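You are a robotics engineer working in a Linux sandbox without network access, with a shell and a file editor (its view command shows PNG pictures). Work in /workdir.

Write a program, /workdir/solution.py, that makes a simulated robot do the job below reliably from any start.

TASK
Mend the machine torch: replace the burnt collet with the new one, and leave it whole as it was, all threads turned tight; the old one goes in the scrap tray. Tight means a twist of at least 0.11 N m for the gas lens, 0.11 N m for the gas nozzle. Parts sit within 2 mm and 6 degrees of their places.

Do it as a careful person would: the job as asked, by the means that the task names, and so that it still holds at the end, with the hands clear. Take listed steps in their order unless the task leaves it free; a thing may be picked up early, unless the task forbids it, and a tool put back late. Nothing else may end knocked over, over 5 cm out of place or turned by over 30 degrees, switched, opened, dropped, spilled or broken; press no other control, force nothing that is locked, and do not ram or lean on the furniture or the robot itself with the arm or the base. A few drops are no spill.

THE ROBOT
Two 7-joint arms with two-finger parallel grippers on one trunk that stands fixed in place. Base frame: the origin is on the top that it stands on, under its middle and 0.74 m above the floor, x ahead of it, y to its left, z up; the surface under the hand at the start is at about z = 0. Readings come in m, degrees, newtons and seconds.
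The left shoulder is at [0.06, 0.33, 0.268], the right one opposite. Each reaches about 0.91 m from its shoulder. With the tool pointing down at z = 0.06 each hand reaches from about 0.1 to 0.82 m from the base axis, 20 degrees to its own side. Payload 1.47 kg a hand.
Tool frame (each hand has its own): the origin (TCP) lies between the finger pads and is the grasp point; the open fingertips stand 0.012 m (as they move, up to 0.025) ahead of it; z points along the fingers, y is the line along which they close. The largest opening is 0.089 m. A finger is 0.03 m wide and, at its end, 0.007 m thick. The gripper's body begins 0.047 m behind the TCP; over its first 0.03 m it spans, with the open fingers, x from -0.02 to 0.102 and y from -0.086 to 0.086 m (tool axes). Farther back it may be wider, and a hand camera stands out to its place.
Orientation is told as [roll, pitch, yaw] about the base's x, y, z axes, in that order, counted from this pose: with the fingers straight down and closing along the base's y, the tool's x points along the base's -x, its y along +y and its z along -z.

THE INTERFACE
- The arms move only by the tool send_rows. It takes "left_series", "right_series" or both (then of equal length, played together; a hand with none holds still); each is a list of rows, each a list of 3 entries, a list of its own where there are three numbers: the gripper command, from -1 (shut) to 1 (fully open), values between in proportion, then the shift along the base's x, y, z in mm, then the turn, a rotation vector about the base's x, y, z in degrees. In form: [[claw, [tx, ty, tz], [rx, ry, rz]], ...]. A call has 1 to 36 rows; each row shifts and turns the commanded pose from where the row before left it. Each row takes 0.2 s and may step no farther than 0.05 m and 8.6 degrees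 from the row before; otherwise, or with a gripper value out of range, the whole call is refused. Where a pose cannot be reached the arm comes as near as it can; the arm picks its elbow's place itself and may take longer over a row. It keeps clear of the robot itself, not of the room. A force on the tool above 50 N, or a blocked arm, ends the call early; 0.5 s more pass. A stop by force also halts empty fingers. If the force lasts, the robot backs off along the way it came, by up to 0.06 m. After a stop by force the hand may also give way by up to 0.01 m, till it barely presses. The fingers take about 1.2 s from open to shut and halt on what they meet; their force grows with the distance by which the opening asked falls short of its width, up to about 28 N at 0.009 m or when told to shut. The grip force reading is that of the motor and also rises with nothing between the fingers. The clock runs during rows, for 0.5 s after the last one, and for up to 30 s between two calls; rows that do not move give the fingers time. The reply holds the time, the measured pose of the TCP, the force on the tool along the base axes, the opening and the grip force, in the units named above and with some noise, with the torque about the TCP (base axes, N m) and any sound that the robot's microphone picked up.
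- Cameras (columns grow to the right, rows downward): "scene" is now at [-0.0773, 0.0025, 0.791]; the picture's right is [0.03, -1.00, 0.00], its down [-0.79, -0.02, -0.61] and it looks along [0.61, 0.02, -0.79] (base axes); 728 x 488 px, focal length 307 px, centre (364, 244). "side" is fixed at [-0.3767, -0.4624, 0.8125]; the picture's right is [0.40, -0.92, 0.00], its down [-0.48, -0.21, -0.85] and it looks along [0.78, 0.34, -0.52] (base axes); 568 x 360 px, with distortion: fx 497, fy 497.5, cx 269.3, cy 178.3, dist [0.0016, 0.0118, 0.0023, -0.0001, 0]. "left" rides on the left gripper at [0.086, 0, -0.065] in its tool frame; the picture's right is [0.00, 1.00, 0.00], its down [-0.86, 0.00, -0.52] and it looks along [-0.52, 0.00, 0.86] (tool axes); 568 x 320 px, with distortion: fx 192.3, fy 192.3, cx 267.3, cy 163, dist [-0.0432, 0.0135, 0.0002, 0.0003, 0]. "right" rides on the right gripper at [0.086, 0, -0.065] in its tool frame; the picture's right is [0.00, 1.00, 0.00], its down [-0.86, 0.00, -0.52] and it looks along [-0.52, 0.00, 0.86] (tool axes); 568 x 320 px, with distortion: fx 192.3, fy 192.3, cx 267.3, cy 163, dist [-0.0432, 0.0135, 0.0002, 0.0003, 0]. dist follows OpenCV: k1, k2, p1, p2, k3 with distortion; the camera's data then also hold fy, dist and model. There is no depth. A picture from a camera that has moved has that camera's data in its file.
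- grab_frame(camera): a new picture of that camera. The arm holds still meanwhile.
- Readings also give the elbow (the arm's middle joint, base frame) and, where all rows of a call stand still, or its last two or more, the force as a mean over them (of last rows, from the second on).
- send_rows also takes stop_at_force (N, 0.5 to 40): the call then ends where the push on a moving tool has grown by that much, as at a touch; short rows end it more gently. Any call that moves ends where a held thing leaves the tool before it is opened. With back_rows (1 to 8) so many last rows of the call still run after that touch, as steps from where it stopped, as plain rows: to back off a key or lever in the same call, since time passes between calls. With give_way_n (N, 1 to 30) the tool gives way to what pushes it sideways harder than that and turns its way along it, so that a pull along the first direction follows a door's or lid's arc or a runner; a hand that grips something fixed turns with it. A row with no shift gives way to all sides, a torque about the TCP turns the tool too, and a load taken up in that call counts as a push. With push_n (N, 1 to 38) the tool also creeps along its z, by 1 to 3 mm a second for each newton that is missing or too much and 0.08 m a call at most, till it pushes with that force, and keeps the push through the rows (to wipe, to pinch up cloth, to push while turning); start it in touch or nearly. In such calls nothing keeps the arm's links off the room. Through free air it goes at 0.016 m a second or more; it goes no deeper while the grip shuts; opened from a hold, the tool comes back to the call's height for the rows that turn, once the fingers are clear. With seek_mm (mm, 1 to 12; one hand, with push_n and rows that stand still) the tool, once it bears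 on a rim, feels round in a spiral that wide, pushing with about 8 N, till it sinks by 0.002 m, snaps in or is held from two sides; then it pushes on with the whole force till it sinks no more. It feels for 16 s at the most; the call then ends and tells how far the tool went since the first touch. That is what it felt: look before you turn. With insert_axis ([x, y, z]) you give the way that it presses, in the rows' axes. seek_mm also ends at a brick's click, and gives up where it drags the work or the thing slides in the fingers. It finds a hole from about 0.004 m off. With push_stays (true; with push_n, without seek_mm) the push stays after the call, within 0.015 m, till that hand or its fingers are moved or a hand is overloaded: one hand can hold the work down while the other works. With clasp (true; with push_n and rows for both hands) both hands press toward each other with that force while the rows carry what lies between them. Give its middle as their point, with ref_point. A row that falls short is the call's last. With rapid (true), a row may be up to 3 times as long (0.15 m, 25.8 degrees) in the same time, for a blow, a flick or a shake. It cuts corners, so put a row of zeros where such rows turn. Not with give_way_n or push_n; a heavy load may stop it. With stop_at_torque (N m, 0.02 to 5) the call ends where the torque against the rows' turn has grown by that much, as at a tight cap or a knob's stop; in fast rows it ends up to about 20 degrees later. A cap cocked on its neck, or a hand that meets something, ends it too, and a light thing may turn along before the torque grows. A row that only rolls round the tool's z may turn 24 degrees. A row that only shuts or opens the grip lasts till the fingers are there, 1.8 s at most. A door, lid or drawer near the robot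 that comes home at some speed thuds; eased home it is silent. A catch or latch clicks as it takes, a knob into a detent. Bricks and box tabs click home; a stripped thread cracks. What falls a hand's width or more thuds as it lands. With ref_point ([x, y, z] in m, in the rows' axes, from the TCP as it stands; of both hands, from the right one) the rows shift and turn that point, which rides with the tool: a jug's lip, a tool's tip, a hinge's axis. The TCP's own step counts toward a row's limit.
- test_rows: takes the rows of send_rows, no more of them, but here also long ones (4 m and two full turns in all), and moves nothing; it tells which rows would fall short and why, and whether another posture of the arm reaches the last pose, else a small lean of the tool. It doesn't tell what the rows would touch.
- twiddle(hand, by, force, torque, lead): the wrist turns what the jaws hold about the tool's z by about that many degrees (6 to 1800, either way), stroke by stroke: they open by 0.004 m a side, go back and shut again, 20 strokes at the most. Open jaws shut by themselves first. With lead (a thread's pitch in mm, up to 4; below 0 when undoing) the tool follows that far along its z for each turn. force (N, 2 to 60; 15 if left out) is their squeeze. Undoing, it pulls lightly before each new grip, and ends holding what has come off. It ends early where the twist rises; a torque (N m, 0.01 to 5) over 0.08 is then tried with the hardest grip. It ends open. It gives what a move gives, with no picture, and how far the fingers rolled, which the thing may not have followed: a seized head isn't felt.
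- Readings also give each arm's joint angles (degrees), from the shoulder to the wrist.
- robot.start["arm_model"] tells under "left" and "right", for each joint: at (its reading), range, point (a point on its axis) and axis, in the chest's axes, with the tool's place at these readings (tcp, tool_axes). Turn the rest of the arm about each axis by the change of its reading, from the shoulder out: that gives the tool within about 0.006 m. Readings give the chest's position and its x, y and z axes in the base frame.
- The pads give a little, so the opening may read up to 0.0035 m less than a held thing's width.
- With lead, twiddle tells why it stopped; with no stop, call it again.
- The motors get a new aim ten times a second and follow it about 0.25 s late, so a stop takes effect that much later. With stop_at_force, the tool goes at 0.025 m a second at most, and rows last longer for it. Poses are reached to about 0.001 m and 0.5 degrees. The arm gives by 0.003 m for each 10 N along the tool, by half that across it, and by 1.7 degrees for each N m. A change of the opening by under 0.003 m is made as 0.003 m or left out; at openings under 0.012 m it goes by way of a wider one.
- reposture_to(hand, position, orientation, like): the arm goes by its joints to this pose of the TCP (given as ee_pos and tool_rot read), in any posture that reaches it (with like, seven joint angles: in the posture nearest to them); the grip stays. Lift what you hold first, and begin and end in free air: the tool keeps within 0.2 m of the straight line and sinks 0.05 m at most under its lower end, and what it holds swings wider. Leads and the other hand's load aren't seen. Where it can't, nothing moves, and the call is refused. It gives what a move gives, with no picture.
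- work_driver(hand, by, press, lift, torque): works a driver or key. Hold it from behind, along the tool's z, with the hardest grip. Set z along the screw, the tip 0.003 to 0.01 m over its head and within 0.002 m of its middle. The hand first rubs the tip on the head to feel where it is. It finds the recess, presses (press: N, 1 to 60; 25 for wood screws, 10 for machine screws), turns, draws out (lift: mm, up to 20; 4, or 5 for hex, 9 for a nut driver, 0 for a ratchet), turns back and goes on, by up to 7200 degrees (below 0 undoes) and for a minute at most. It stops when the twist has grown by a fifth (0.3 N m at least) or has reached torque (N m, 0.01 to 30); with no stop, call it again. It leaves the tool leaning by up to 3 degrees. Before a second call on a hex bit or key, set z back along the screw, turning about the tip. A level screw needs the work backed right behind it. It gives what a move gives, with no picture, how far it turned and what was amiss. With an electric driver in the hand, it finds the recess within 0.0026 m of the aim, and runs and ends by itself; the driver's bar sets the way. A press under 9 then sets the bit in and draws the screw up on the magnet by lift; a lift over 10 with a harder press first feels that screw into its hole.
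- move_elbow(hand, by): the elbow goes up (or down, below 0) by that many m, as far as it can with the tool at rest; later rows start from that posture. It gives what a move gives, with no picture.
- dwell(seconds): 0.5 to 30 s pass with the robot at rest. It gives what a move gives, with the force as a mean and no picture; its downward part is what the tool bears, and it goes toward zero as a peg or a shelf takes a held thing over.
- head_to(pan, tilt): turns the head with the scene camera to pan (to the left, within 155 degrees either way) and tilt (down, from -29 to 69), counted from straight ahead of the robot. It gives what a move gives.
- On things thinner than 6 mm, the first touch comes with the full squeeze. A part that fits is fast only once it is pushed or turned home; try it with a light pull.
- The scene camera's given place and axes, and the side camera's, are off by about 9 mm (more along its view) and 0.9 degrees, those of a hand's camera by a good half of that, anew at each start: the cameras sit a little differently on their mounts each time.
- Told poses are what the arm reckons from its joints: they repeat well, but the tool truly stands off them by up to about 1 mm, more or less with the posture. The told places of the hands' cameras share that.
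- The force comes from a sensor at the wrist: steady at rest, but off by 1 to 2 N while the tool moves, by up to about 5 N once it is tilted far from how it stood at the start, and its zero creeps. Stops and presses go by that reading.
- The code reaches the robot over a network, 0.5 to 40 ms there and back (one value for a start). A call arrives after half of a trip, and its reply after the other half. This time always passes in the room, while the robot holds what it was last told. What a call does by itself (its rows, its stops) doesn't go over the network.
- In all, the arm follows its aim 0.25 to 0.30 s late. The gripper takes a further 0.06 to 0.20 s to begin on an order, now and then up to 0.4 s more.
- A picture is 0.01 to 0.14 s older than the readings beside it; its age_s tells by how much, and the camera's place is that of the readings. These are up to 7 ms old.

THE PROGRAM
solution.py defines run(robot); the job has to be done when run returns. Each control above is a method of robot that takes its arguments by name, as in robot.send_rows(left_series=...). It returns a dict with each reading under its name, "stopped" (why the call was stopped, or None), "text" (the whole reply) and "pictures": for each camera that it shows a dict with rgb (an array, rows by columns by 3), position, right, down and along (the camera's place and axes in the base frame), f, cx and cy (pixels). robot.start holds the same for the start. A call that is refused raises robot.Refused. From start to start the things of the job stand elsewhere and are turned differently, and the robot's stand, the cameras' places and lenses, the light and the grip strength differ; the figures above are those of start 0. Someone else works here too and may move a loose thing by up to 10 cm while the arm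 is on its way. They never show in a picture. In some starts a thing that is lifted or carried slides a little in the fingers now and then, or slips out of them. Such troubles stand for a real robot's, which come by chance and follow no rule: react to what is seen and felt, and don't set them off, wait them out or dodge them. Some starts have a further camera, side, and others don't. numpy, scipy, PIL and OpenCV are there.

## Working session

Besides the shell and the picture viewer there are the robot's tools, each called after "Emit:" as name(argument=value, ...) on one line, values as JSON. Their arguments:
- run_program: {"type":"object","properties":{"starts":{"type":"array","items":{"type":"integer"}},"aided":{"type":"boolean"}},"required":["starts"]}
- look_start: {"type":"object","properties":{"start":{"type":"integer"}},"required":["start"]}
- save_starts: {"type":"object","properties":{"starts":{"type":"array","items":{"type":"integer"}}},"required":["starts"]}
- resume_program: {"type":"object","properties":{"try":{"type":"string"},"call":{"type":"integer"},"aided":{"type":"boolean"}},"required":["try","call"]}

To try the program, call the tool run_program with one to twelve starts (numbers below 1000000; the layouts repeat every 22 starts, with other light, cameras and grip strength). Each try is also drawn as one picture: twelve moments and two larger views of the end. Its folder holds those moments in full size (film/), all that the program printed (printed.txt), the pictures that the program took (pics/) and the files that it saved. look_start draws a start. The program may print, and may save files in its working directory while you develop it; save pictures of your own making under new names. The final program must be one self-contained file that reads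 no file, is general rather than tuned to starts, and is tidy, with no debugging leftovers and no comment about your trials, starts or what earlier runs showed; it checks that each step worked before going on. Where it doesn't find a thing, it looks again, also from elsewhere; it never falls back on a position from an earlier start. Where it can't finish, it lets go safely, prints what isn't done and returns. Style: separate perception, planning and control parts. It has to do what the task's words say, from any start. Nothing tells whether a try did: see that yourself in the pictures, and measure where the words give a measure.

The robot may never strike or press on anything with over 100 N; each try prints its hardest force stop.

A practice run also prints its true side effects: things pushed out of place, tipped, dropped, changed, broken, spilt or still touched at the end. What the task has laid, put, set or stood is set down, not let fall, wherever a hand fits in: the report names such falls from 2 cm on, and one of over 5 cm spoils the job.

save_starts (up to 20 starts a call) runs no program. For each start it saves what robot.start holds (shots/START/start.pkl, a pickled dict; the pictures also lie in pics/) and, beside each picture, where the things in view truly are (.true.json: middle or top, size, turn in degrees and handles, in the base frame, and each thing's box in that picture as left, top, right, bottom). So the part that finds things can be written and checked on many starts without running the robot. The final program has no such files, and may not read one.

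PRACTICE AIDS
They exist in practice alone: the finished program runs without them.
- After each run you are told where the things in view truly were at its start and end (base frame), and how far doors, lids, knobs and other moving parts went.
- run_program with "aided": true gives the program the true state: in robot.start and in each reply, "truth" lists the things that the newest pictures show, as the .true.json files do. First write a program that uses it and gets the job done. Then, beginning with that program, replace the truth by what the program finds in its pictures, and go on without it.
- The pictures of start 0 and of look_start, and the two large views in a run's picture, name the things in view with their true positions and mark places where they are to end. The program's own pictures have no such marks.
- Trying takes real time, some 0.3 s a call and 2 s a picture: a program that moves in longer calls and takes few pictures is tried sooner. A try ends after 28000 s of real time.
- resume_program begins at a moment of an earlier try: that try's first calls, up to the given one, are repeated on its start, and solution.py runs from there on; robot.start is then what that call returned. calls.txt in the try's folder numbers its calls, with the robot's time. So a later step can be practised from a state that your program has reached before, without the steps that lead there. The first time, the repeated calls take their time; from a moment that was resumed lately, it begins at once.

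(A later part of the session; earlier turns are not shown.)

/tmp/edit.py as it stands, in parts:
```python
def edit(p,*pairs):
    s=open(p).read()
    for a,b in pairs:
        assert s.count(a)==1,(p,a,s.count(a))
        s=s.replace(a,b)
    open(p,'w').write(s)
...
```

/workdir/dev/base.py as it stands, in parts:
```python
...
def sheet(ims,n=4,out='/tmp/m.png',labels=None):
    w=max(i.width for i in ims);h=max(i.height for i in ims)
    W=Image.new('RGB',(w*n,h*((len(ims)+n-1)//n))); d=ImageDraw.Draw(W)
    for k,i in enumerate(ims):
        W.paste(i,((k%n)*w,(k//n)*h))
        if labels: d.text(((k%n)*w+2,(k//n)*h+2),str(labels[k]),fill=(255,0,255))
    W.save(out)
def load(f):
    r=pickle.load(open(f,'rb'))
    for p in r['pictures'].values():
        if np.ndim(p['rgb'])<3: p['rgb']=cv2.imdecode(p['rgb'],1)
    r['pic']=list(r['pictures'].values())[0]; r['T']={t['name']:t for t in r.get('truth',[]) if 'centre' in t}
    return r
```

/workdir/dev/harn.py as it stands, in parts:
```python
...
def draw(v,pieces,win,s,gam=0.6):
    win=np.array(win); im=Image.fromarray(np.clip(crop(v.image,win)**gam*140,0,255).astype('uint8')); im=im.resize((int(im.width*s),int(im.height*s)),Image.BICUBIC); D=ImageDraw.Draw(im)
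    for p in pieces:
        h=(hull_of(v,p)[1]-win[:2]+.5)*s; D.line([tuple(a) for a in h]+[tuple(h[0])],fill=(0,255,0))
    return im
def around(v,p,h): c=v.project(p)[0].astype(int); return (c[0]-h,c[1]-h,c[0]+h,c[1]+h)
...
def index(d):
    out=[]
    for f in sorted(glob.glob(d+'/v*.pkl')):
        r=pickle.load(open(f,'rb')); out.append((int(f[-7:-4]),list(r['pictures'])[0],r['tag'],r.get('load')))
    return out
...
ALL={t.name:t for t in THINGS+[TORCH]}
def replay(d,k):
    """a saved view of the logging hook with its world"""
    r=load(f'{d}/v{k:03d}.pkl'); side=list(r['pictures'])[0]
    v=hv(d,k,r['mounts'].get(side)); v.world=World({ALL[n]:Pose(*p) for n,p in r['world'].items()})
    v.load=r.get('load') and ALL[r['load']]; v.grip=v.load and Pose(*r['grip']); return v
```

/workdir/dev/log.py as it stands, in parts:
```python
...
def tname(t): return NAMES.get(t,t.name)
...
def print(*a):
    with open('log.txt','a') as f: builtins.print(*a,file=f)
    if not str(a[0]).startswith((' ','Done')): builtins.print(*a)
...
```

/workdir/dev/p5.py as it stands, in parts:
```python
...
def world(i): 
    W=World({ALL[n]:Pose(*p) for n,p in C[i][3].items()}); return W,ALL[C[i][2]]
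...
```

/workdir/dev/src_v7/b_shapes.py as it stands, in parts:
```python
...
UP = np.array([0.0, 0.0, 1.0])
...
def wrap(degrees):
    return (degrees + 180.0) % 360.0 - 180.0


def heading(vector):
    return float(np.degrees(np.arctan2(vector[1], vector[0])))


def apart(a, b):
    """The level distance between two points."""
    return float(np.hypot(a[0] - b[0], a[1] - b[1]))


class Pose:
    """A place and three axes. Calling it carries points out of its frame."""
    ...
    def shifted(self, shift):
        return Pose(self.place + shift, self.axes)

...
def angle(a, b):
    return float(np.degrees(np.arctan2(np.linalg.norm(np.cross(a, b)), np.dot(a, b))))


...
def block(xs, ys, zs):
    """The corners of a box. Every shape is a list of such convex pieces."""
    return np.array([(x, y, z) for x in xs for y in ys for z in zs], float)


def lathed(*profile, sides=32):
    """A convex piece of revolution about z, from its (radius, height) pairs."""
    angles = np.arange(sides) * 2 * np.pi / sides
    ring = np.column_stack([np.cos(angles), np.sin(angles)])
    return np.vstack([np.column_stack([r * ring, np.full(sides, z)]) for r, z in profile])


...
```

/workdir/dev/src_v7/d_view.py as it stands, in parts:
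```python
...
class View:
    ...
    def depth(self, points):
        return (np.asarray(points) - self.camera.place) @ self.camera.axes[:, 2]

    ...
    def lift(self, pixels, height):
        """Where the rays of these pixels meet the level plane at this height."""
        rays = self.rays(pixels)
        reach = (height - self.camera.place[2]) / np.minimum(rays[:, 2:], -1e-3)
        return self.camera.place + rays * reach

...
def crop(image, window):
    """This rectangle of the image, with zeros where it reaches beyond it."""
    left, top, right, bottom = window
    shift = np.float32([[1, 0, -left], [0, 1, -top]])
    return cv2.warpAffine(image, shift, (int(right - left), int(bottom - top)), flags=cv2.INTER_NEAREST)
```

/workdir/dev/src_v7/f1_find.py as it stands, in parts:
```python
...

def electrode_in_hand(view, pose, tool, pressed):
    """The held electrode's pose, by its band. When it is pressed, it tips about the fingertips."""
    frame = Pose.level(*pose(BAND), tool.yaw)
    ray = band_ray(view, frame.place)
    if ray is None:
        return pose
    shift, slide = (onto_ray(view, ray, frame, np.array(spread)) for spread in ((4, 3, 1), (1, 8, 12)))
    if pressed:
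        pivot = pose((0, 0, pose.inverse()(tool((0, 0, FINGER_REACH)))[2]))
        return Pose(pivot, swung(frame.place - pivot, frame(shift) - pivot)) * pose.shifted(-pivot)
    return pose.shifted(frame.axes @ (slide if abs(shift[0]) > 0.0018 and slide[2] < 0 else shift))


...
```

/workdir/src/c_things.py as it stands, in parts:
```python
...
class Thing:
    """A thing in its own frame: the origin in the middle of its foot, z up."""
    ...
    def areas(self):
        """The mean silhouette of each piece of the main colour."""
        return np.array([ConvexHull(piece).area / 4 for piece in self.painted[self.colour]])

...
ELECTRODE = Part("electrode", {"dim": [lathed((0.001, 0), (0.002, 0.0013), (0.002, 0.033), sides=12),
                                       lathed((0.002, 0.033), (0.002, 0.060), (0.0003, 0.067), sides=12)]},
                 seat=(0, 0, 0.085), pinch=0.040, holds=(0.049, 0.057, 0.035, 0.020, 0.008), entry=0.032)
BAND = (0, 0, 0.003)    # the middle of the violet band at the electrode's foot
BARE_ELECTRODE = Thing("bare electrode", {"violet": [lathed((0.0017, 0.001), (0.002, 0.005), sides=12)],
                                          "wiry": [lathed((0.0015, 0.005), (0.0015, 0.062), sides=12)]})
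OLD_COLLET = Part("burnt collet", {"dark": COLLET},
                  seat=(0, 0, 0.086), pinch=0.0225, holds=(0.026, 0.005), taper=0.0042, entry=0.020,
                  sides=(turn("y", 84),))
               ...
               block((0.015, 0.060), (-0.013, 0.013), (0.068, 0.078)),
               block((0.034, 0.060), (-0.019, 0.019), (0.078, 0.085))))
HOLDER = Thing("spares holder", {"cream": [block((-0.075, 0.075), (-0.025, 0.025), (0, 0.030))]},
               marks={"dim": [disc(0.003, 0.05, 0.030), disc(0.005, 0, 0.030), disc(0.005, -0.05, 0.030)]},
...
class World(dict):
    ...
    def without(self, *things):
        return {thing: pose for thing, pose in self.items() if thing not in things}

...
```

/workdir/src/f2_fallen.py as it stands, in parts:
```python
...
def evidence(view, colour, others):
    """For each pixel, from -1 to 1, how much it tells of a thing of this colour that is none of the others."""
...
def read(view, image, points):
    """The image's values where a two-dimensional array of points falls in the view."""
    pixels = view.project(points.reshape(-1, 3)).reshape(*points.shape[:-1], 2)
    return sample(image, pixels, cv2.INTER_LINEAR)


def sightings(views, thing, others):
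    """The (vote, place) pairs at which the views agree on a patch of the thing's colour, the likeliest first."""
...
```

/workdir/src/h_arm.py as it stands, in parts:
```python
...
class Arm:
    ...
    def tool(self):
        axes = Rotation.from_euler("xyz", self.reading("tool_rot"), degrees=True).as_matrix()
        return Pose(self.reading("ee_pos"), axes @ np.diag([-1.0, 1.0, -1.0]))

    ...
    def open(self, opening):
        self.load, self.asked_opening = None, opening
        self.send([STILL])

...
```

```bash
cd /workdir && cat > /tmp/a.py <<'E'
exec(open('/workdir/dev/harn.py').read())
for s in (711,712,713):
  d=f'/workdir/runs/032_start{s}'
  n=0
  for k,side,tag,ld in index(d):
    r=load(f'{d}/v{k:03d}.pkl'); t=r['T'].get('pointed tungsten electrode')
    if tag in('look_at','<listcomp>','search') or True:
      if t and (t['tilt']>10 or t['foot_top_z'][0]<0.004): n+=1; print(s,k,tag,t['centre'],t['yaw'],t['tilt'], np.round(r['world']['torch'][0],3)) if n<8 or n%10==0 else None
  print(s,n, [(k,tag) for k,side,tag,ld in index(d)][14:30])
E
python3 /tmp/a.py; sed -n 355,372p runs/032_start711/log.txt | cut -c1-220
```

```text
711 65 look_at [0.56, -0.076, 0.014] -32.0 90 [ 0.6   -0.075  0.   ]
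711 67 look_at [0.56, -0.076, 0.014] -32.0 90 [ 0.6   -0.075  0.   ]
711 68 look_at [0.56, -0.076, 0.014] -32.0 90 [ 0.6   -0.075  0.   ]
711 70 look_at [0.56, -0.076, 0.014] -32.0 90 [ 0.6   -0.075  0.   ]
711 71 look_at [0.56, -0.076, 0.014] -32.0 90 [ 0.6   -0.075  0.   ]
711 72 look_at [0.56, -0.076, 0.014] -32.0 90 [ 0.6   -0.075  0.   ]
711 73 look_at [0.56, -0.076, 0.014] -32.0 90 [ 0.6   -0.075  0.   ]
711 76 look_at [0.561, -0.074, 0.014] -29.0 90 [ 0.6   -0.075  0.   ]
711 86 look_at [0.561, -0.074, 0.014] -29.0 90 [ 0.6   -0.075  0.   ]
711 96 look_at [0.561, -0.074, 0.014] -29.0 90 [ 0.6   -0.075  0.   ]
711 106 look_at [0.561, -0.074, 0.014] -29.0 90 [ 0.6   -0.075  0.   ]
711 116 look_at [0.561, -0.074, 0.014] -29.0 90 [ 0.6   -0.075  0.   ]
711 126 look_at [0.561, -0.074, 0.014] -29.0 90 [ 0.6   -0.075  0.   ]
711 136 look_at [0.561, -0.074, 0.014] -29.0 90 [ 0.6   -0.075  0.   ]
711 146 look_at [0.561, -0.074, 0.014] -29.0 90 [ 0.6   -0.075  0.   ]
711 85 [(15, 'look_at'), (16, 'look_at'), (17, 'look_at'), (18, 'look_at'), (19, 'look_at'), (20, 'look_at'), (21, 'look_at'), (22, 'look_at'), (23, 'look_at'), (24, 'approach'), (25, 'carry'), (26, 'look_at'), (27, 'look_at'), (28, 'look_at'), (29, 'look_at'), (30, 'look_at')]
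712 0 [(15, 'carry'), (16, 'put'), (17, 'approach'), (18, 'look_at'), (19, 'look_at'), (20, 'look_at'), (21, 'look_at'), (22, 'look_at'), (23, 'look_at'), (24, 'look_at'), (25, 'look_at'), (26, 'look_at'), (27, 'look_at'), (28, 'look_at'), (29, 'look_at'), (30, 'look_at')]
713 18 look_at [0.434, -0.32, 0.034] -38.0 0 [ 0.407 -0.371  0.   ]
713 19 look_at [0.434, -0.32, 0.034] -38.0 0 [ 0.407 -0.371  0.   ]
713 20 look_at [0.434, -0.32, 0.034] -38.0 0 [ 0.407 -0.371  0.   ]
713 21 look_at [0.434, -0.32, 0.034] -38.0 0 [ 0.407 -0.371  0.   ]
713 22 look_at [0.434, -0.32, 0.034] -38.0 0 [ 0.407 -0.371  0.   ]
713 23 look_at [0.434, -0.32, 0.034] -38.0 0 [ 0.407 -0.371  0.   ]
713 24 look_at [0.434, -0.32, 0.034] -38.0 0 [ 0.407 -0.371  0.   ]
713 27 look_at [0.434, -0.32, 0.034] -38.0 0 [ 0.407 -0.371  0.   ]
713 37 look_at [0.434, -0.32, 0.034] -38.0 0 [ 0.407 -0.371  0.   ]
713 49 look_at [0.434, -0.32, 0.034] -38.0 0 [ 0.407 -0.371  0.   ]
713 64 look_at [0.434, -0.32, 0.034] -38.0 0 [ 0.407 -0.371  0.   ]
713 78 look_at [0.434, -0.32, 0.034] -38.0 0 [ 0.407 -0.371  0.   ]
713 56 [(15, 'carry'), (16, 'put'), (17, 'approach'), (18, 'look_at'), (19, 'look_at'), (20, 'look_at'), (21, 'look_at'), (22, 'look_at'), (23, 'look_at'), (24, 'look_at'), (25, 'look_at'), (26, 'look_at'), (27, 'look_at'), (28, 'look_at'), (29, 'look_at'), (30, 'look_at')]
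      r travel/go/follow 29 t 686.5 p [0.6, -0.0981, 0.1716] e [ 0.4  0.3 -0.4] r [0.1, -0.1, 113.7] F [-0.6, 0.1, 0.4] Tz 0.01 w 0.012 j [21, 25, 2, 92, -1, 62, 90] 
   v071 right look_at
      r travel/go/follow 17 t 690.5 p [0.61, -0.0306, 0.1409] e [-0.1 -0.3 -1.1] r [0.0, 0.0, -151.2] F [-0.4, 0.1, 0.1] Tz 0.01 w 0.012 j [14, 36, 19, 82, -13, 63, 7] 
   v072 right look_at
      r travel/go/follow 17 t 694.7 p [0.5672, -0.0327, 0.1115] e [ 0.1 -0.5 -0.5] r [-0.2, 0.2, -56.0] F [-0.1, 0.2, 0.0] Tz 0.0 w 0.012 j [0, 35, 36, 95, -23, 57, -78] 
   v073 right look_at
   * find_part True electrode at [ 0.5755 -0.0497  0.014 ] yaw -120.2 lean 90.0 ERR [-1.4 -2.7  0. ] tyaw -32.0 ttilt 90 cpu 17.0
      r travel/go/follow 24 t 725.6 p [0.1989, -0.6293, 0.418] e [-0.5 -0.1 -0.1] r [-0.1, 0.2, -154.7] F [-0.3, 0.2, 0.3] Tz 0.01 w 0.012 j [-49, -26, -11, 110, -4, 95, -85] 
      l pick/approach/open 1 t 727.2 p [0.1993, 0.6288, 0.4178] e [-0.1 -0.2 -0.3] r [0.1, 0.3, 154.9] F [-0.1, 0.2, -0.5] Tz 0.0 w 0.024 j [18, -50, -43, 107, -33, 110, -51] 
      l travel/go/follow 35 t 734.8 p [0.5446, -0.1019, 0.1092] e [-0.5  0.  -0.3] r [0.1, -34.6, 59.7] F [-0.4, -0.8, 0.2] Tz 0.0 w 0.024 j [67, 58, -28, 57, -8, 79, -69] 
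   v074 left approach
      l move/go/follow 3 t 736.3 p [0.5455, -0.1017, 0.0517] e [0.4 0.2 0.2] r [0.1, -34.6, 59.7] F [-0.3, -0.6, 0.2] Tz -0.01 w 0.024 j [67, 63, -29, 58, -6, 74, -67] 
      l pick/feel/follow 4 t 737.8 p [0.5451, -0.1028, 0.0403] e [-0.  -0.9 -0. ] r [0.0, -34.5, 59.7] F [-0.7, -0.6, 0.8] Tz -0.01 w 0.024 j [67, 64, -28, 58, -6, 73, -66] stopped in row 4 (left hand): the force on the 
      l transfer/pick/shut_on 1 t 739.3 p [0.5451, -0.1033, 0.0412] e [0. 0. 0.] r [0.0, -34.5, 59.7] F [-0.8, -1.6, 2.1] Tz 0.0 w 0.0 j [67, 64, -28, 58, -6, 73, -66] stopped in row 1 (left hand): the held thing left th
Trying again, since the fingers have missed the electrode.
      l transfer/free_hand/open 1 t 740.5 p [0.5451, -0.1032, 0.041] e [ 0.   0.1 -0.2] r [0.0, -34.5, 59.7] F [-0.5, -0.6, 0.0] Tz -0.01 w 0.012 j [67, 64, -28, 58, -6, 73, -66] 
      l free_hand/feel/follow 11 t 743.3 p [0.545, -0.1038, 0.091] e [-0.1 -0.5 -0.2] r [0.0, -34.5, 59.7] F [-0.5, -0.7, -0.2] Tz 0.0 w 0.012 j [67, 60, -29, 57, -7, 78, -68] 
      l travel/go/follow 11 t 746.1 p [0.5158, -0.1176, 0.2302] e [0.5 0.4 0.2] r [0.0, -0.1, 48.6] F [-0.2, 0.2, -0.5] Tz 0.0 w 0.012 j [54, 36, -15, 67, 9, 77, -91] 
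```

```bash
cd /workdir && cat > /tmp/a.py <<'E'
exec(open('/workdir/dev/harn.py').read())
ims=[];lab=[]
for s,ks,c in ((711,(71,72,73,79,80,81),(0.56,-0.075,0.014)),(713,(18,19,20,21,22,23),(0.434,-0.32,0.02)),(712,(18,19,20,21,22,23),(0.6218,-0.0582,0.02))):
  d=f'/workdir/runs/032_start{s}'
  for k in ks:
    v=replay(d,k); ims.append(draw(v,[],around(v,c,50),3)); lab.append((s,k))
sheet(ims,6,labels=lab)
E
python3 /tmp/a.py; tail -3 runs/032_start712/printed.txt
```

```text
Not done: screw the gas lens on.
Not done: screw the gas nozzle on.
Not done: fit the wire guide.
```

View /tmp/m.png

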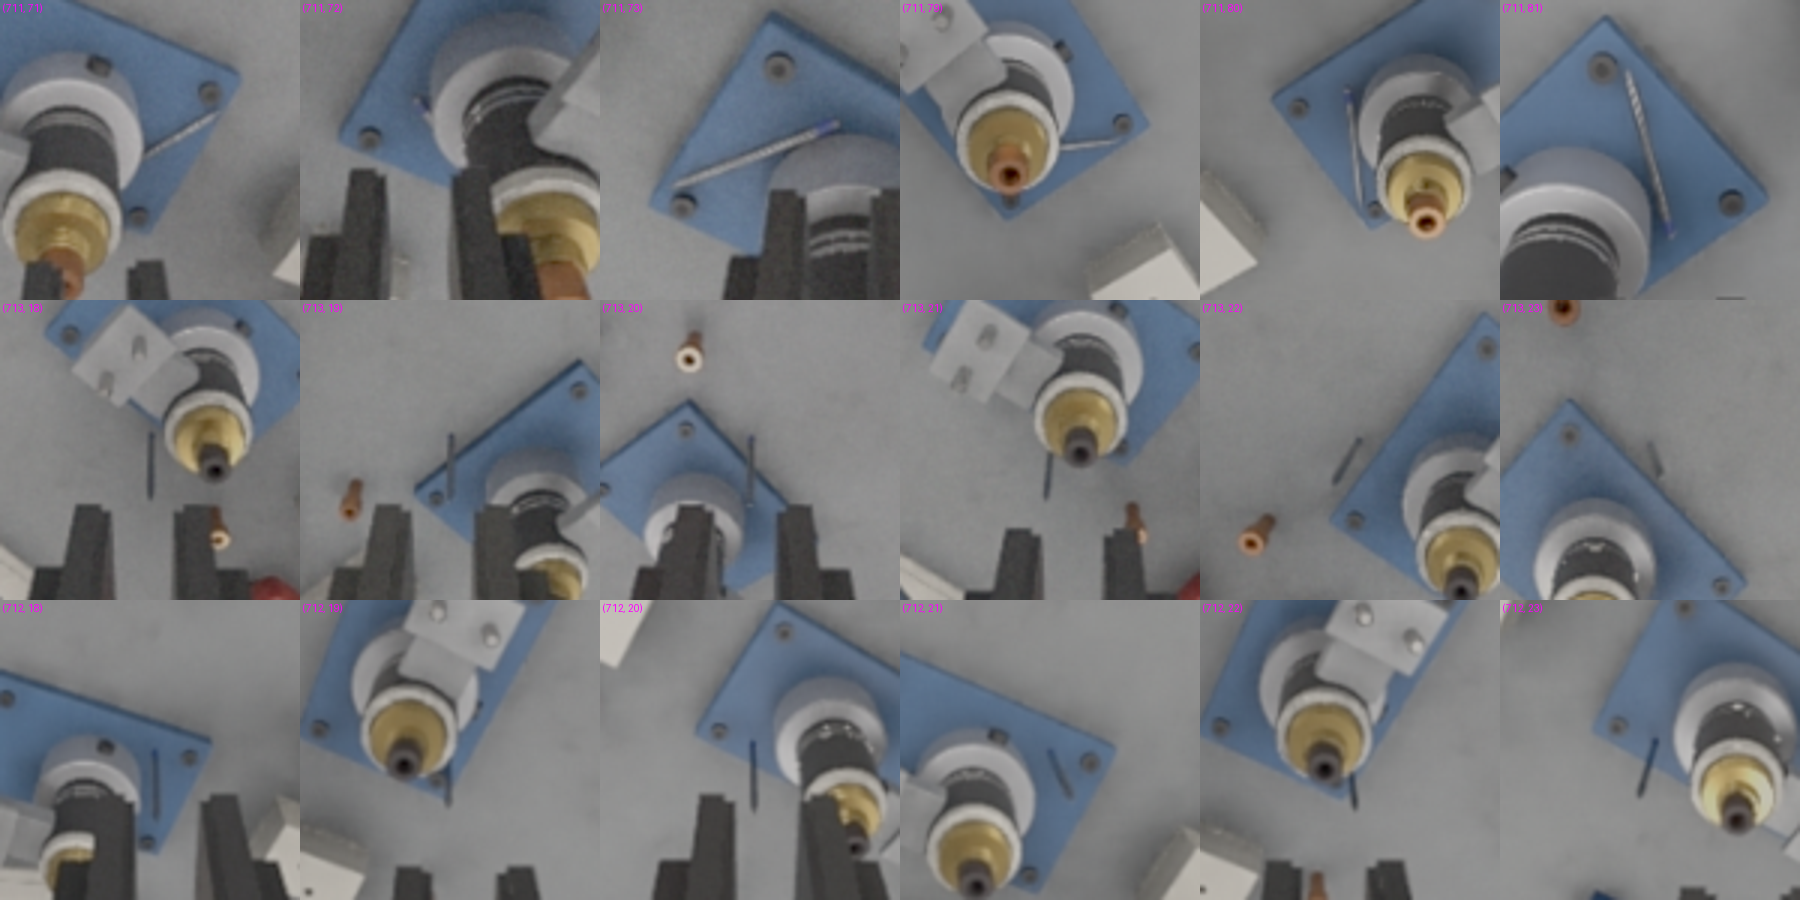

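```bash
cd /workdir && cat dev/cases.py dev/t3.py; grep electrode /tmp/t3_new.txt | head -30; grep -h "left the fingers" runs/02[1-4]_*/printed.txt runs/029_*/printed.txt runs/033*/printed.txt | sort | uniq -c
```

```text
exec(open('/workdir/dev/harn.py').read())
import re
def cases(pat='/workdir/runs/025_start*'):
    out=[]
    for d in sorted(glob.glob(pat)):
        idx={k:(side,tag) for k,side,tag,_ in index(d)}
        for line in open(d+'/log.txt'):
            m=re.match(r'CASE (.*?) (\d+) (\[.*\])',line)
            if m:
                k=int(m[2]); ks={'wide':[],'close':[]}
                while k in idx and idx[k][1] in('wide','close','mend'):
                    if idx[k][1] in ks: ks[idx[k][1]].append(k)
                    k+=1
                c=dict(d=d,name=m[1],near=np.array(eval(m[3])),**ks); c['id']=d[-3:]+'/'+m[2]
                out.append(c)
    return out
def views_of(c,kind): return [replay(c['d'],k) for k in c[kind]]
def truth_of(c):
    t=None
    for k in c['wide']+c['close']:
        r=pickle.load(open(f"{c['d']}/v{k:03d}.pkl",'rb')); t={x['name']:x for x in r.get('truth',[])}.get(tname(ALL[c['name']]),t)
    return t
exec(open('/workdir/dev/cases.py').read())
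from multiprocessing import Pool
cv2.setNumThreads(1)
C=pickle.load(open('/workdir/dev/cases.pkl','rb'))
def mid(th,p): c=np.vstack(th.shape); return p((c.min(0)+c.max(0))/2)
def one(c):
    t=c['t']; part=ALL[c['name']]; t0=time.time()
    ws=views_of(c,'wide'); vs=views_of(c,'close'); W=World(ws[0].world.without(part)); others=dict(W)
    s=sightings(ws,bare(part),others); s=[(v,p) for v,p in s if apart(p,c['near'])<0.35]; d=[np.linalg.norm(p-t['centre']) for _,p in s]
    k=next((i for i,x in enumerate(d) if x<0.04),None)
    txt=f"{c['id']} {c['name']} z {t['centre'][2]} far {apart(c['near'],t['centre']):.2f} wide rank {k} vote {None if k is None else round(float(s[k][0]),2)} others {[round(float(v),2) for i,(v,_) in enumerate(s) if d[i]>=0.04][:4]}"
    txt+=' sock '+str([round(agreement(vs,part,p,others,0.001)[0],2) for p in W.sockets(part) if apart(p.place,t['centre'])<0.15])
    txt+=' widesock '+str([round(agreement(ws,part,p,others,0.001)[0],2) for p in W.sockets(part) if apart(p.place,c['near'])<0.15])
    e=Eyes(None,W); ok=e.find_part(vs,part,np.array(t['centre']),None)
    if ok: fit=W[part]; txt+=f" err {np.round(1000*(mid(part,fit)-t['centre']),1)} tilt {angle(fit.axes[:,2],UP):.0f}/{t['tilt']} low {1000*part.bottom(fit):.1f}"
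    else: txt+=' NOT FOUND'
    return txt+' %.1fs'%(time.time()-t0),ok and (c['id'],c['d'],part.name,{k.name:(p.place,p.axes) for k,p in W.items()})
sel=[c for c in C if (len(sys.argv)<2 or c['name'] in sys.argv[1:])]
sel.sort(key=lambda c:c['name'])
out=[]
with Pool(2) as p:
    for txt,w in p.imap(one,sel):
        print(txt,flush=True)
        if w: out.append(w)
if len(sys.argv)<2: pickle.dump(out,open('/workdir/dev/fallen_worlds.pkl','wb'))
520/37 electrode z 0.002 far 0.06 wide rank 0 vote 0.29 others [0.04] sock [0.04] widesock [0.1, 0.0] err [-1.6 -0.1  0. ] tilt 90/90 low 0.0 7.3s
521/30 electrode z 0.002 far 0.05 wide rank 0 vote 0.99 others [0.09] sock [0.05, 0.07] widesock [0.11, 0.21] err [-1.1 -1.8  0. ] tilt 90/90 low 0.0 11.7s
522/37 electrode z 0.118 far 0.06 wide rank None vote None others [0.03] sock [0.75, 0.07] widesock [0.3, 0.05] err [ 0.9 -0.1  0.5] tilt 0/0 low 85.0 0.2s
522/44 electrode z 0.002 far 0.07 wide rank 0 vote 0.42 others [0.37, 0.1] sock [0.09, 0.06] widesock [0.2, 0.05] err [2.1 0.1 0. ] tilt 90/90 low 0.0 7.5s
524/30 electrode z 0.118 far 0.00 wide rank None vote None others [] sock [0.78, 0.01] widesock [0.54, 0.01] err [-0.4  0.9  0.5] tilt 0/0 low 85.0 0.2s
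524/37 electrode z 0.032 far 0.03 wide rank 0 vote 0.93 others [] sock [0.06] widesock [0.14, 0.05] err [-1.5  1.3  0. ] tilt 90/90 low 30.0 8.7s
525/30 electrode z 0.118 far 0.00 wide rank None vote None others [0.44, 0.42, 0.31] sock [0.8, 0.01] widesock [0.44, 0.08] err [-0.3 -0.8  0.5] tilt 0/0 low 85.0 0.3s
525/37 electrode z 0.008 far 0.06 wide rank 0 vote 0.56 others [0.36] sock [0.1, 0.0] widesock [0.09, 0.0] err [0.6 1.  0.4] tilt 104/104 low 0.0 11.5s
526/30 electrode z 0.118 far 0.00 wide rank None vote None others [] sock [0.74, 0.01] widesock [0.31, 0.02] err [-0.3  0.   0.5] tilt 0/0 low 85.0 0.2s
526/37 electrode z 0.032 far 0.03 wide rank 0 vote 0.33 others [] sock [0.2] widesock [0.15, 0.09] err [-0.6  0.2  0. ] tilt 90/90 low 30.0 10.0s
527/37 electrode z 0.118 far 0.00 wide rank None vote None others [] sock [0.66, 0.01] widesock [0.47, 0.0] err [0.2 0.5 0.5] tilt 0/0 low 85.0 0.2s
527/44 electrode z 0.04 far 0.00 wide rank None vote None others [] sock [0.0, 0.36] widesock [0.23, 0.44] err [-0.3 -0.2 -0.6] tilt 4/4 low 6.0 0.4s
528/37 electrode z 0.002 far 0.13 wide rank 0 vote 0.51 others [0.37, 0.05] sock [0.12] widesock [0.17, 0.24] err [0.3 1.3 0. ] tilt 90/90 low 0.0 7.8s
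529/30 electrode z 0.002 far 0.08 wide rank 0 vote 0.6 others [0.41] sock [0.11] widesock [0.14, 0.01] err [1.2 0.4 0. ] tilt 90/90 low 0.0 8.5s
530/37 electrode z 0.032 far 0.01 wide rank 0 vote 0.9 others [] sock [0.14, 0.16] widesock [0.09, 0.1] err [0.6 0.7 0. ] tilt 90/90 low 30.0 13.2s
533/30 electrode z 0.002 far 0.08 wide rank 0 vote 0.97 others [0.04, 0.04, 0.03] sock [0.06, 0.15] widesock [0.1, 0.0] err [0.9 1.2 0. ] tilt 90/90 low 0.0 11.2s
      2 Trying again, since the burnt collet has left the fingers.
      8 Trying again, since the electrode has left the fingers.
      3 Trying again, since the gas lens has left the fingers.
      8 Trying again, since the gas nozzle has left the fingers.
      2 Trying again, since the new collet has left the fingers.
     12 Trying again, since the wire guide has left the fingers.
```

```bash
cd /workdir && cat > dev/episodes.py <<'E'
exec(open('/workdir/dev/harn.py').read())
import re
def groups(d):
    """groups of views of one look_at call: (part, [k], found)"""
    out=[];cur=[];part=None;last=None
    sh={'left':np.array([.06,.33,.268]),'right':np.array([.06,-.33,.268])}
    def flush():
        nonlocal cur
        if cur: out.append(dict(d=d,ks=cur,part=None,close=False)); cur=[]
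    for line in open(d+'/log.txt'):
        m=re.match(r'   v(\d+) (\w+) (\S+)',line)
        if m:
            k=int(m[1])
            if m[3]!='look_at': flush(); continue
            r=pickle.load(open(f'{d}/v{k:03d}.pkl','rb')); tool=Pose(*r['tool']); s=wrap(tool.yaw-heading(tool.place-sh[m[2]]))
            if cur and (s<last+30): flush()
            cur.append(k); last=s
        m=re.match(r'   \* find_part (\w+) (burnt collet|new collet|electrode|gas lens|gas nozzle|wire guide)',line)
        if m:
            flush(); out[-1].update(close=True,found=m[1]=='True')
            for g in out:
                if g['part'] is None: g['part']=m[2]
    flush()
    for g in out:
        if not g['part']: continue
        g['t']=None
        for k in g['ks']:
            r=pickle.load(open(f'{d}/v{k:03d}.pkl','rb')); g['t']={x['name']:x for x in r.get('truth',[])}.get(tname(ALL[g['part']]),g['t'])
        g['id']=d[-12:-9]+'_'+d[-3:]+'/'+str(g['ks'][0])
    return [g for g in out if g['part']]
if __name__=='__main__' and 'lib' not in dir():
    G=[g for d in sorted(glob.glob('/workdir/runs/02[6-9]_start*')+glob.glob('/workdir/runs/0[3-9]*_start*')) if os.path.exists(d+'/log.txt') for g in groups(d)]
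    for g in G:
        if g['id'].startswith('032_712') and g['part']=='electrode': g['t']=dict(centre=[0.6218,-0.0582,0.0455],tilt=0,yaw=0)
    pickle.dump(G,open('/workdir/dev/groups.pkl','wb'))
    import collections; print(collections.Counter((g['part'],g['close'],g.get('found'),g['t'] is not None) for g in G))
E
python3 dev/episodes.py
```

```text
Counter({('electrode', False, None, True): 167, ('electrode', True, False, True): 128, ('wire guide', False, None, True): 119, ('wire guide', True, False, True): 99, ('gas lens', False, None, True): 88, ('electrode', True, True, True): 67, ('gas lens', True, False, True): 53, ('gas lens', True, True, True): 34, ('wire guide', True, True, True): 32, ('gas nozzle', False, None, True): 25, ('burnt collet', False, None, True): 24, ('burnt collet', True, True, True): 24, ('gas nozzle', True, True, True): 20, ('new collet', False, None, True): 19, ('gas lens', True, False, False): 15, ('new collet', True, True, True): 14, ('electrode', True, False, False): 10, ('electrode', False, None, False): 10, ('new collet', True, False, True): 8, ('gas nozzle', True, False, True): 6, ('burnt collet', True, False, True): 5, ('gas lens', False, None, False): 2, ('electrode', True, True, False): 1, ('burnt collet', True, False, False): 1})
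```

```bash
cd /workdir && cp -r src dev/src_v8 && cat > /tmp/e.py <<'E'
exec(open('/workdir/dev/edit.py').read())
edit('src/c_things.py',
('''BARE_ELECTRODE = Thing("bare electrode", {"violet": [lathed((0.0017, 0.001), (0.002, 0.005), sides=12)],
                                          "wiry": [lathed((0.0015, 0.005), (0.0015, 0.062), sides=12)]})
''','''BARE_ELECTRODE = Thing("bare electrode", {"violet": [lathed((0.0017, 0.001), (0.002, 0.005), sides=12)],
                                          "wiry": [lathed((0.0015, 0.005), (0.0015, 0.062), sides=12)]})
BARE_WIRE = Thing("bare wire", dict(reversed(BARE_ELECTRODE.painted.items())))
'''),
('''               block((0.034, 0.060), (-0.019, 0.019), (0.078, 0.085))))
''','''               block((0.034, 0.060), (-0.019, 0.019), (0.078, 0.085)),
               *(lathed((0.005, 0.012), (0.004, 0.0145), sides=8) + (x, y, 0)
                 for x in (-0.0487, 0.0588) for y in (-0.034, 0.034))))
'''))
edit('src/f3_eyes.py' if 'def electrode_in_hand' in open('src/f3_eyes.py').read() else 'src/f1_find.py',
('''    if pressed:
        pivot''','''    if angle(ray, -UP) > 60:    # seen from the side, a shift toward the camera doesn't show
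        return pose.shifted(frame.axes @ slide)
    if pressed:
        pivot'''))
E
python3 /tmp/e.py; cat > /tmp/a.py <<'E'
exec(open('/workdir/dev/harn.py').read())
from multiprocessing import Pool
cv2.setNumThreads(1)
G=[g for g in pickle.load(open('/workdir/dev/groups.pkl','rb')) if g['part']=='electrode' and g['t']]
def sight(views, thing, others):
    size, found, spots = np.sqrt(thing.areas.sum()), [], []
    extent=np.ptp(np.vstack(thing.painted[thing.colour]),axis=0)
    ball = 0.3 * min(size,1.5*extent.min()) * np.vstack([np.eye(3), -np.eye(3), np.zeros(3)])
    signs = [(view, np.maximum(evidence(view, thing.colour, others), 0)) for view in views]
    for view, sign in signs:
        _, _, stats, middles = cv2.connectedComponentsWithStats((sign > 0.1).astype(np.uint8))
        for pixel, (_,_,w,h,area) in zip(middles[1:], stats[1:]):
            ray = np.vstack([view.lift(pixel, height) for height in np.arange(0.002, 0.15, 0.002)])
            scale=view.focal[0] / max(view.depth(ray[5]), 0.03)
            if 0.1 < area / (size * scale) ** 2 < 4 and 0.3<np.hypot(w,h)/scale/extent.max()<2:
                votes = np.mean([read(*other, ray[:, None] + ball).mean(1) for other in signs], axis=0)
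                votes *= 1 - 2 * ray[:, 2]
                found.append((votes.max(), np.average(ray, axis=0, weights=votes.astype(float) ** 8 + 1e-30)))
    for vote, spot in sorted(found, key=lambda entry: -entry[0]):
        if all(np.linalg.norm(spot - other) > 0.015 for _, other in spots):
            spots.append((vote, spot))
    return spots
def one(g):
    vs=[replay(g['d'],k) for k in g['ks']]; W=vs[0].world.without(ELECTRODE); c=np.array(g['t']['centre'])
    v=vs[len(vs)//2]; z=v.tool.place[2]; spot=v.tool.place-v.tool.axes[:,0]*(0.6*z-0.047)
    far=apart(spot,c)
    if far>(0.08 if g['close'] else 0.2): return None
    txt=f"{g['id']} {'close' if g['close'] else 'wide '} {g.get('found')} n{len(vs)} far {far:.2f} z {c[2]} tilt {g['t']['tilt']}"
    for s in (sightings(vs,BARE_ELECTRODE,W),sight(vs,BARE_WIRE,W)):
        s=[(v,p) for v,p in s if apart(p,spot)<(0.1 if g['close'] else 0.35)]; d=[np.linalg.norm(p-c) for _,p in s]
        k=next((i for i,x in enumerate(d) if x<0.04),None)
        txt+=f" | rank {k} vote {None if k is None else (round(float(s[k][0]),2),int(d[k]*1000))} others {[round(float(v),2) for i,(v,_) in enumerate(s) if d[i]>=0.04][:3]}"
    return txt
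seen={}
sel=[]
for g in G:
    key=(g['id'][:7],tuple(np.round(np.array(g['t']['centre'])/0.01)),g['close']); seen[key]=seen.get(key,0)+1
    if seen[key]<=2: sel.append(g)
with Pool(2) as p:
    for t in p.imap(one,sel):
        if t: print(t,flush=True)
E
OMP_NUM_THREADS=1 python3 /tmp/a.py > /tmp/o.txt; grep close /tmp/o.txt
```

```text
027_501/21 close False n3 far 0.07 z 0.006 tilt 90 | rank 0 vote (0.99, 27) others [] | rank 1 vote (0.79, 29) others [0.95, 0.64, 0.63]
027_502/92 close True n3 far 0.03 z 0.002 tilt 90 | rank 0 vote (0.99, 27) others [] | rank 0 vote (0.84, 23) others [0.49, 0.27, 0.24]
027_504/47 close True n3 far 0.02 z 0.002 tilt 90 | rank 0 vote (0.99, 29) others [] | rank 1 vote (0.92, 9) others [0.93, 0.66, 0.5]
027_504/88 close True n3 far 0.03 z 0.002 tilt 90 | rank 0 vote (1.0, 30) others [] | rank 0 vote (0.89, 2) others [0.28]
027_505/47 close False n3 far 0.04 z 0.009 tilt 78 | rank 0 vote (0.15, 30) others [] | rank 0 vote (0.98, 28) others [0.94, 0.89, 0.66]
027_505/108 close True n3 far 0.03 z 0.002 tilt 90 | rank 0 vote (1.0, 28) others [] | rank 0 vote (0.78, 2) others [0.23, 0.16, 0.1]
027_505/125 close True n3 far 0.03 z 0.002 tilt 90 | rank 0 vote (1.0, 28) others [] | rank 1 vote (0.8, 2) others [0.9, 0.16]
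027_510/36 close True n3 far 0.04 z 0.032 tilt 90 | rank 0 vote (0.93, 27) others [] | rank 0 vote (0.94, 3) others [0.89, 0.8, 0.74]
027_510/44 close True n3 far 0.02 z 0.002 tilt 90 | rank 0 vote (1.0, 27) others [] | rank 0 vote (0.91, 6) others [0.56, 0.42, 0.41]
027_510/52 close True n3 far 0.03 z 0.002 tilt 90 | rank 0 vote (1.0, 28) others [] | rank 0 vote (0.92, 1) others [0.21]
028_600/33 close False n3 far 0.04 z 0.002 tilt 90 | rank None vote None others [0.33] | rank 0 vote (0.94, 38) others [0.94, 0.82, 0.77]
028_600/36 close True n3 far 0.04 z 0.002 tilt 90 | rank 0 vote (0.66, 28) others [] | rank 0 vote (0.93, 25) others [0.92, 0.65, 0.63]
028_600/44 close True n3 far 0.03 z 0.002 tilt 90 | rank 0 vote (1.0, 27) others [] | rank 0 vote (0.81, 2) others []
028_600/51 close True n3 far 0.03 z 0.002 tilt 90 | rank 0 vote (1.0, 28) others [] | rank 0 vote (0.85, 3) others []
029_616/33 close True n3 far 0.02 z 0.04 tilt 5 | rank None vote None others [] | rank 0 vote (0.9, 9) others [0.86, 0.64, 0.63]
029_617/33 close True n3 far 0.02 z 0.04 tilt 0 | rank None vote None others [] | rank 2 vote (0.9, 10) others [0.95, 0.94, 0.89]
029_618/49 close True n3 far 0.02 z 0.04 tilt 0 | rank None vote None others [] | rank 2 vote (0.9, 13) others [0.95, 0.91, 0.81]
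029_618/58 close True n3 far 0.02 z 0.04 tilt 0 | rank None vote None others [] | rank 3 vote (0.9, 14) others [0.95, 0.93, 0.92]
030_702/59 close True n3 far 0.03 z 0.002 tilt 90 | rank 0 vote (1.0, 28) others [] | rank 0 vote (0.94, 8) others []
030_702/78 close True n3 far 0.03 z 0.002 tilt 90 | rank 0 vote (0.99, 28) others [] | rank 0 vote (0.95, 3) others [0.15]
030_703/72 close False n3 far 0.07 z 0.014 tilt 90 | rank None vote None others [0.33] | rank 4 vote (0.62, 7) others [0.92, 0.91, 0.82]
030_703/75 close True n3 far 0.02 z 0.014 tilt 90 | rank 0 vote (0.65, 28) others [] | rank 0 vote (0.63, 12) others [0.33, 0.33, 0.32]
030_703/94 close True n3 far 0.02 z 0.002 tilt 90 | rank 0 vote (1.0, 28) others [] | rank 0 vote (0.64, 10) others [0.52, 0.48, 0.48]
030_703/108 close True n3 far 0.03 z 0.002 tilt 90 | rank 0 vote (1.0, 28) others [] | rank 0 vote (0.99, 2) others [0.41, 0.29, 0.23]
030_705/34 close True n3 far 0.02 z 0.002 tilt 90 | rank 0 vote (0.66, 28) others [] | rank 1 vote (0.61, 12) others [0.65, 0.29, 0.21]
030_705/41 close True n2 far 0.02 z 0.002 tilt 90 | rank 0 vote (1.0, 28) others [] | rank 0 vote (0.98, 5) others [0.1]
030_705/53 close True n2 far 0.02 z 0.002 tilt 90 | rank 0 vote (1.0, 28) others [] | rank 0 vote (0.97, 4) others [0.1]
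030_708/38 close True n3 far 0.06 z 0.014 tilt 90 | rank 0 vote (0.65, 27) others [] | rank 0 vote (0.97, 11) others [0.94, 0.87, 0.78]
030_708/45 close True n3 far 0.06 z 0.014 tilt 90 | rank 0 vote (0.65, 27) others [] | rank 0 vote (0.96, 11) others [0.94, 0.94, 0.82]
030_708/64 close True n2 far 0.03 z 0.002 tilt 90 | rank 0 vote (1.0, 28) others [] | rank 0 vote (0.84, 4) others []
032_701/39 close True n3 far 0.04 z 0.002 tilt 90 | rank 0 vote (0.66, 29) others [] | rank 0 vote (0.56, 32) others [0.55, 0.52, 0.47]
032_704/91 close True n3 far 0.03 z 0.002 tilt 90 | rank 0 vote (1.0, 30) others [] | rank 0 vote (0.86, 4) others [0.44, 0.37]
032_704/97 close True n3 far 0.03 z 0.002 tilt 90 | rank 0 vote (1.0, 30) others [] | rank 0 vote (0.93, 25) others [0.54]
032_705/33 close True n3 far 0.05 z 0.002 tilt 90 | rank 0 vote (0.66, 26) others [] | rank 0 vote (0.95, 26) others [0.93, 0.63, 0.51]
032_705/45 close True n3 far 0.03 z 0.002 tilt 90 | rank 0 vote (0.66, 28) others [] | rank 1 vote (0.61, 21) others [0.68, 0.56, 0.55]
032_705/51 close True n3 far 0.04 z 0.002 tilt 90 | rank 0 vote (0.95, 28) others [] | rank 1 vote (0.86, 8) others [0.95, 0.59, 0.57]
032_705/57 close True n3 far 0.03 z 0.002 tilt 90 | rank 0 vote (0.99, 26) others [] | rank 0 vote (0.87, 8) others [0.65, 0.55, 0.52]
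032_707/103 close True n3 far 0.03 z 0.002 tilt 90 | rank 0 vote (0.99, 29) others [] | rank 0 vote (0.88, 1) others [0.48, 0.41, 0.1]
032_707/117 close True n3 far 0.03 z 0.002 tilt 90 | rank 0 vote (1.0, 28) others [] | rank 0 vote (0.91, 8) others [0.39]
032_707/131 close True n3 far 0.03 z 0.002 tilt 90 | rank 0 vote (1.0, 27) others [] | rank 0 vote (0.89, 5) others [0.18]
032_707/144 close True n3 far 0.02 z 0.04 tilt 3 | rank None vote None others [] | rank 2 vote (0.89, 11) others [0.95, 0.95, 0.65]
032_710/62 close True n3 far 0.03 z 0.002 tilt 90 | rank 0 vote (1.0, 28) others [] | rank 0 vote (0.79, 11) others [0.23]
032_710/76 close True n3 far 0.03 z 0.002 tilt 90 | rank 0 vote (0.99, 28) others [] | rank 0 vote (0.81, 20) others []
032_710/90 close True n3 far 0.03 z 0.002 tilt 90 | rank 0 vote (0.99, 29) others [] | rank 0 vote (0.94, 11) others []
032_711/68 close False n3 far 0.04 z 0.014 tilt 90 | rank 0 vote (0.32, 36) others [] | rank 1 vote (0.65, 14) others [0.94, 0.59, 0.56]
032_711/71 close True n3 far 0.03 z 0.014 tilt 90 | rank 0 vote (0.53, 27) others [] | rank 0 vote (0.64, 15) others [0.56, 0.51, 0.48]
032_711/78 close False n3 far 0.07 z 0.014 tilt 90 | rank 0 vote (0.31, 27) others [] | rank 0 vote (0.98, 18) others [0.94, 0.88, 0.78]
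032_711/81 close False n3 far 0.03 z 0.014 tilt 90 | rank 0 vote (0.47, 27) others [] | rank 0 vote (0.95, 21) others [0.9, 0.56, 0.49]
032_712/21 close False n3 far 0.04 z 0.0455 tilt 0 | rank None vote None others [] | rank 2 vote (0.8, 14) others [0.92, 0.91, 0.57]
032_712/24 close False n3 far 0.00 z 0.0455 tilt 0 | rank None vote None others [] | rank 1 vote (0.64, 12) others [0.92, 0.61, 0.57]
032_713/24 close False n3 far 0.00 z 0.034 tilt 0 | rank 0 vote (0.03, 22) others [] | rank 0 vote (0.77, 7) others [0.56, 0.45, 0.37]
```

```bash
cd /workdir && cat > /tmp/b.py <<'E'
exec(open('/workdir/dev/harn.py').read())
ims=[];lab=[]
for s,ks,c in ((711,(78,81,83),(0.58,-0.075,0.014)),(713,(24,25,26),(0.434,-0.32,0.02)),(712,(24,25,26),(0.6218,-0.0582,0.02))):
  d=f'/workdir/runs/032_start{s}'
  for k in ks:
    v=replay(d,k); w=around(v,c,75); ims.append(draw(v,[],w,2)); lab.append((s,k))
    e=evidence(v,'wiry',v.world.without(ELECTRODE)); e2=evidence(v,'violet',v.world.without(ELECTRODE))
    a=np.dstack([crop(e,w),crop(e,w),np.maximum(crop(e,w),-1)]); a[crop(e2,w)>0]=(1,-1,1)
    ims.append(Image.fromarray(((a+1)*127).astype('uint8')).resize((300,300),Image.NEAREST)); lab.append('')
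sheet(ims,6,labels=lab)
E
python3 /tmp/b.py
```

```text
(no output)
```

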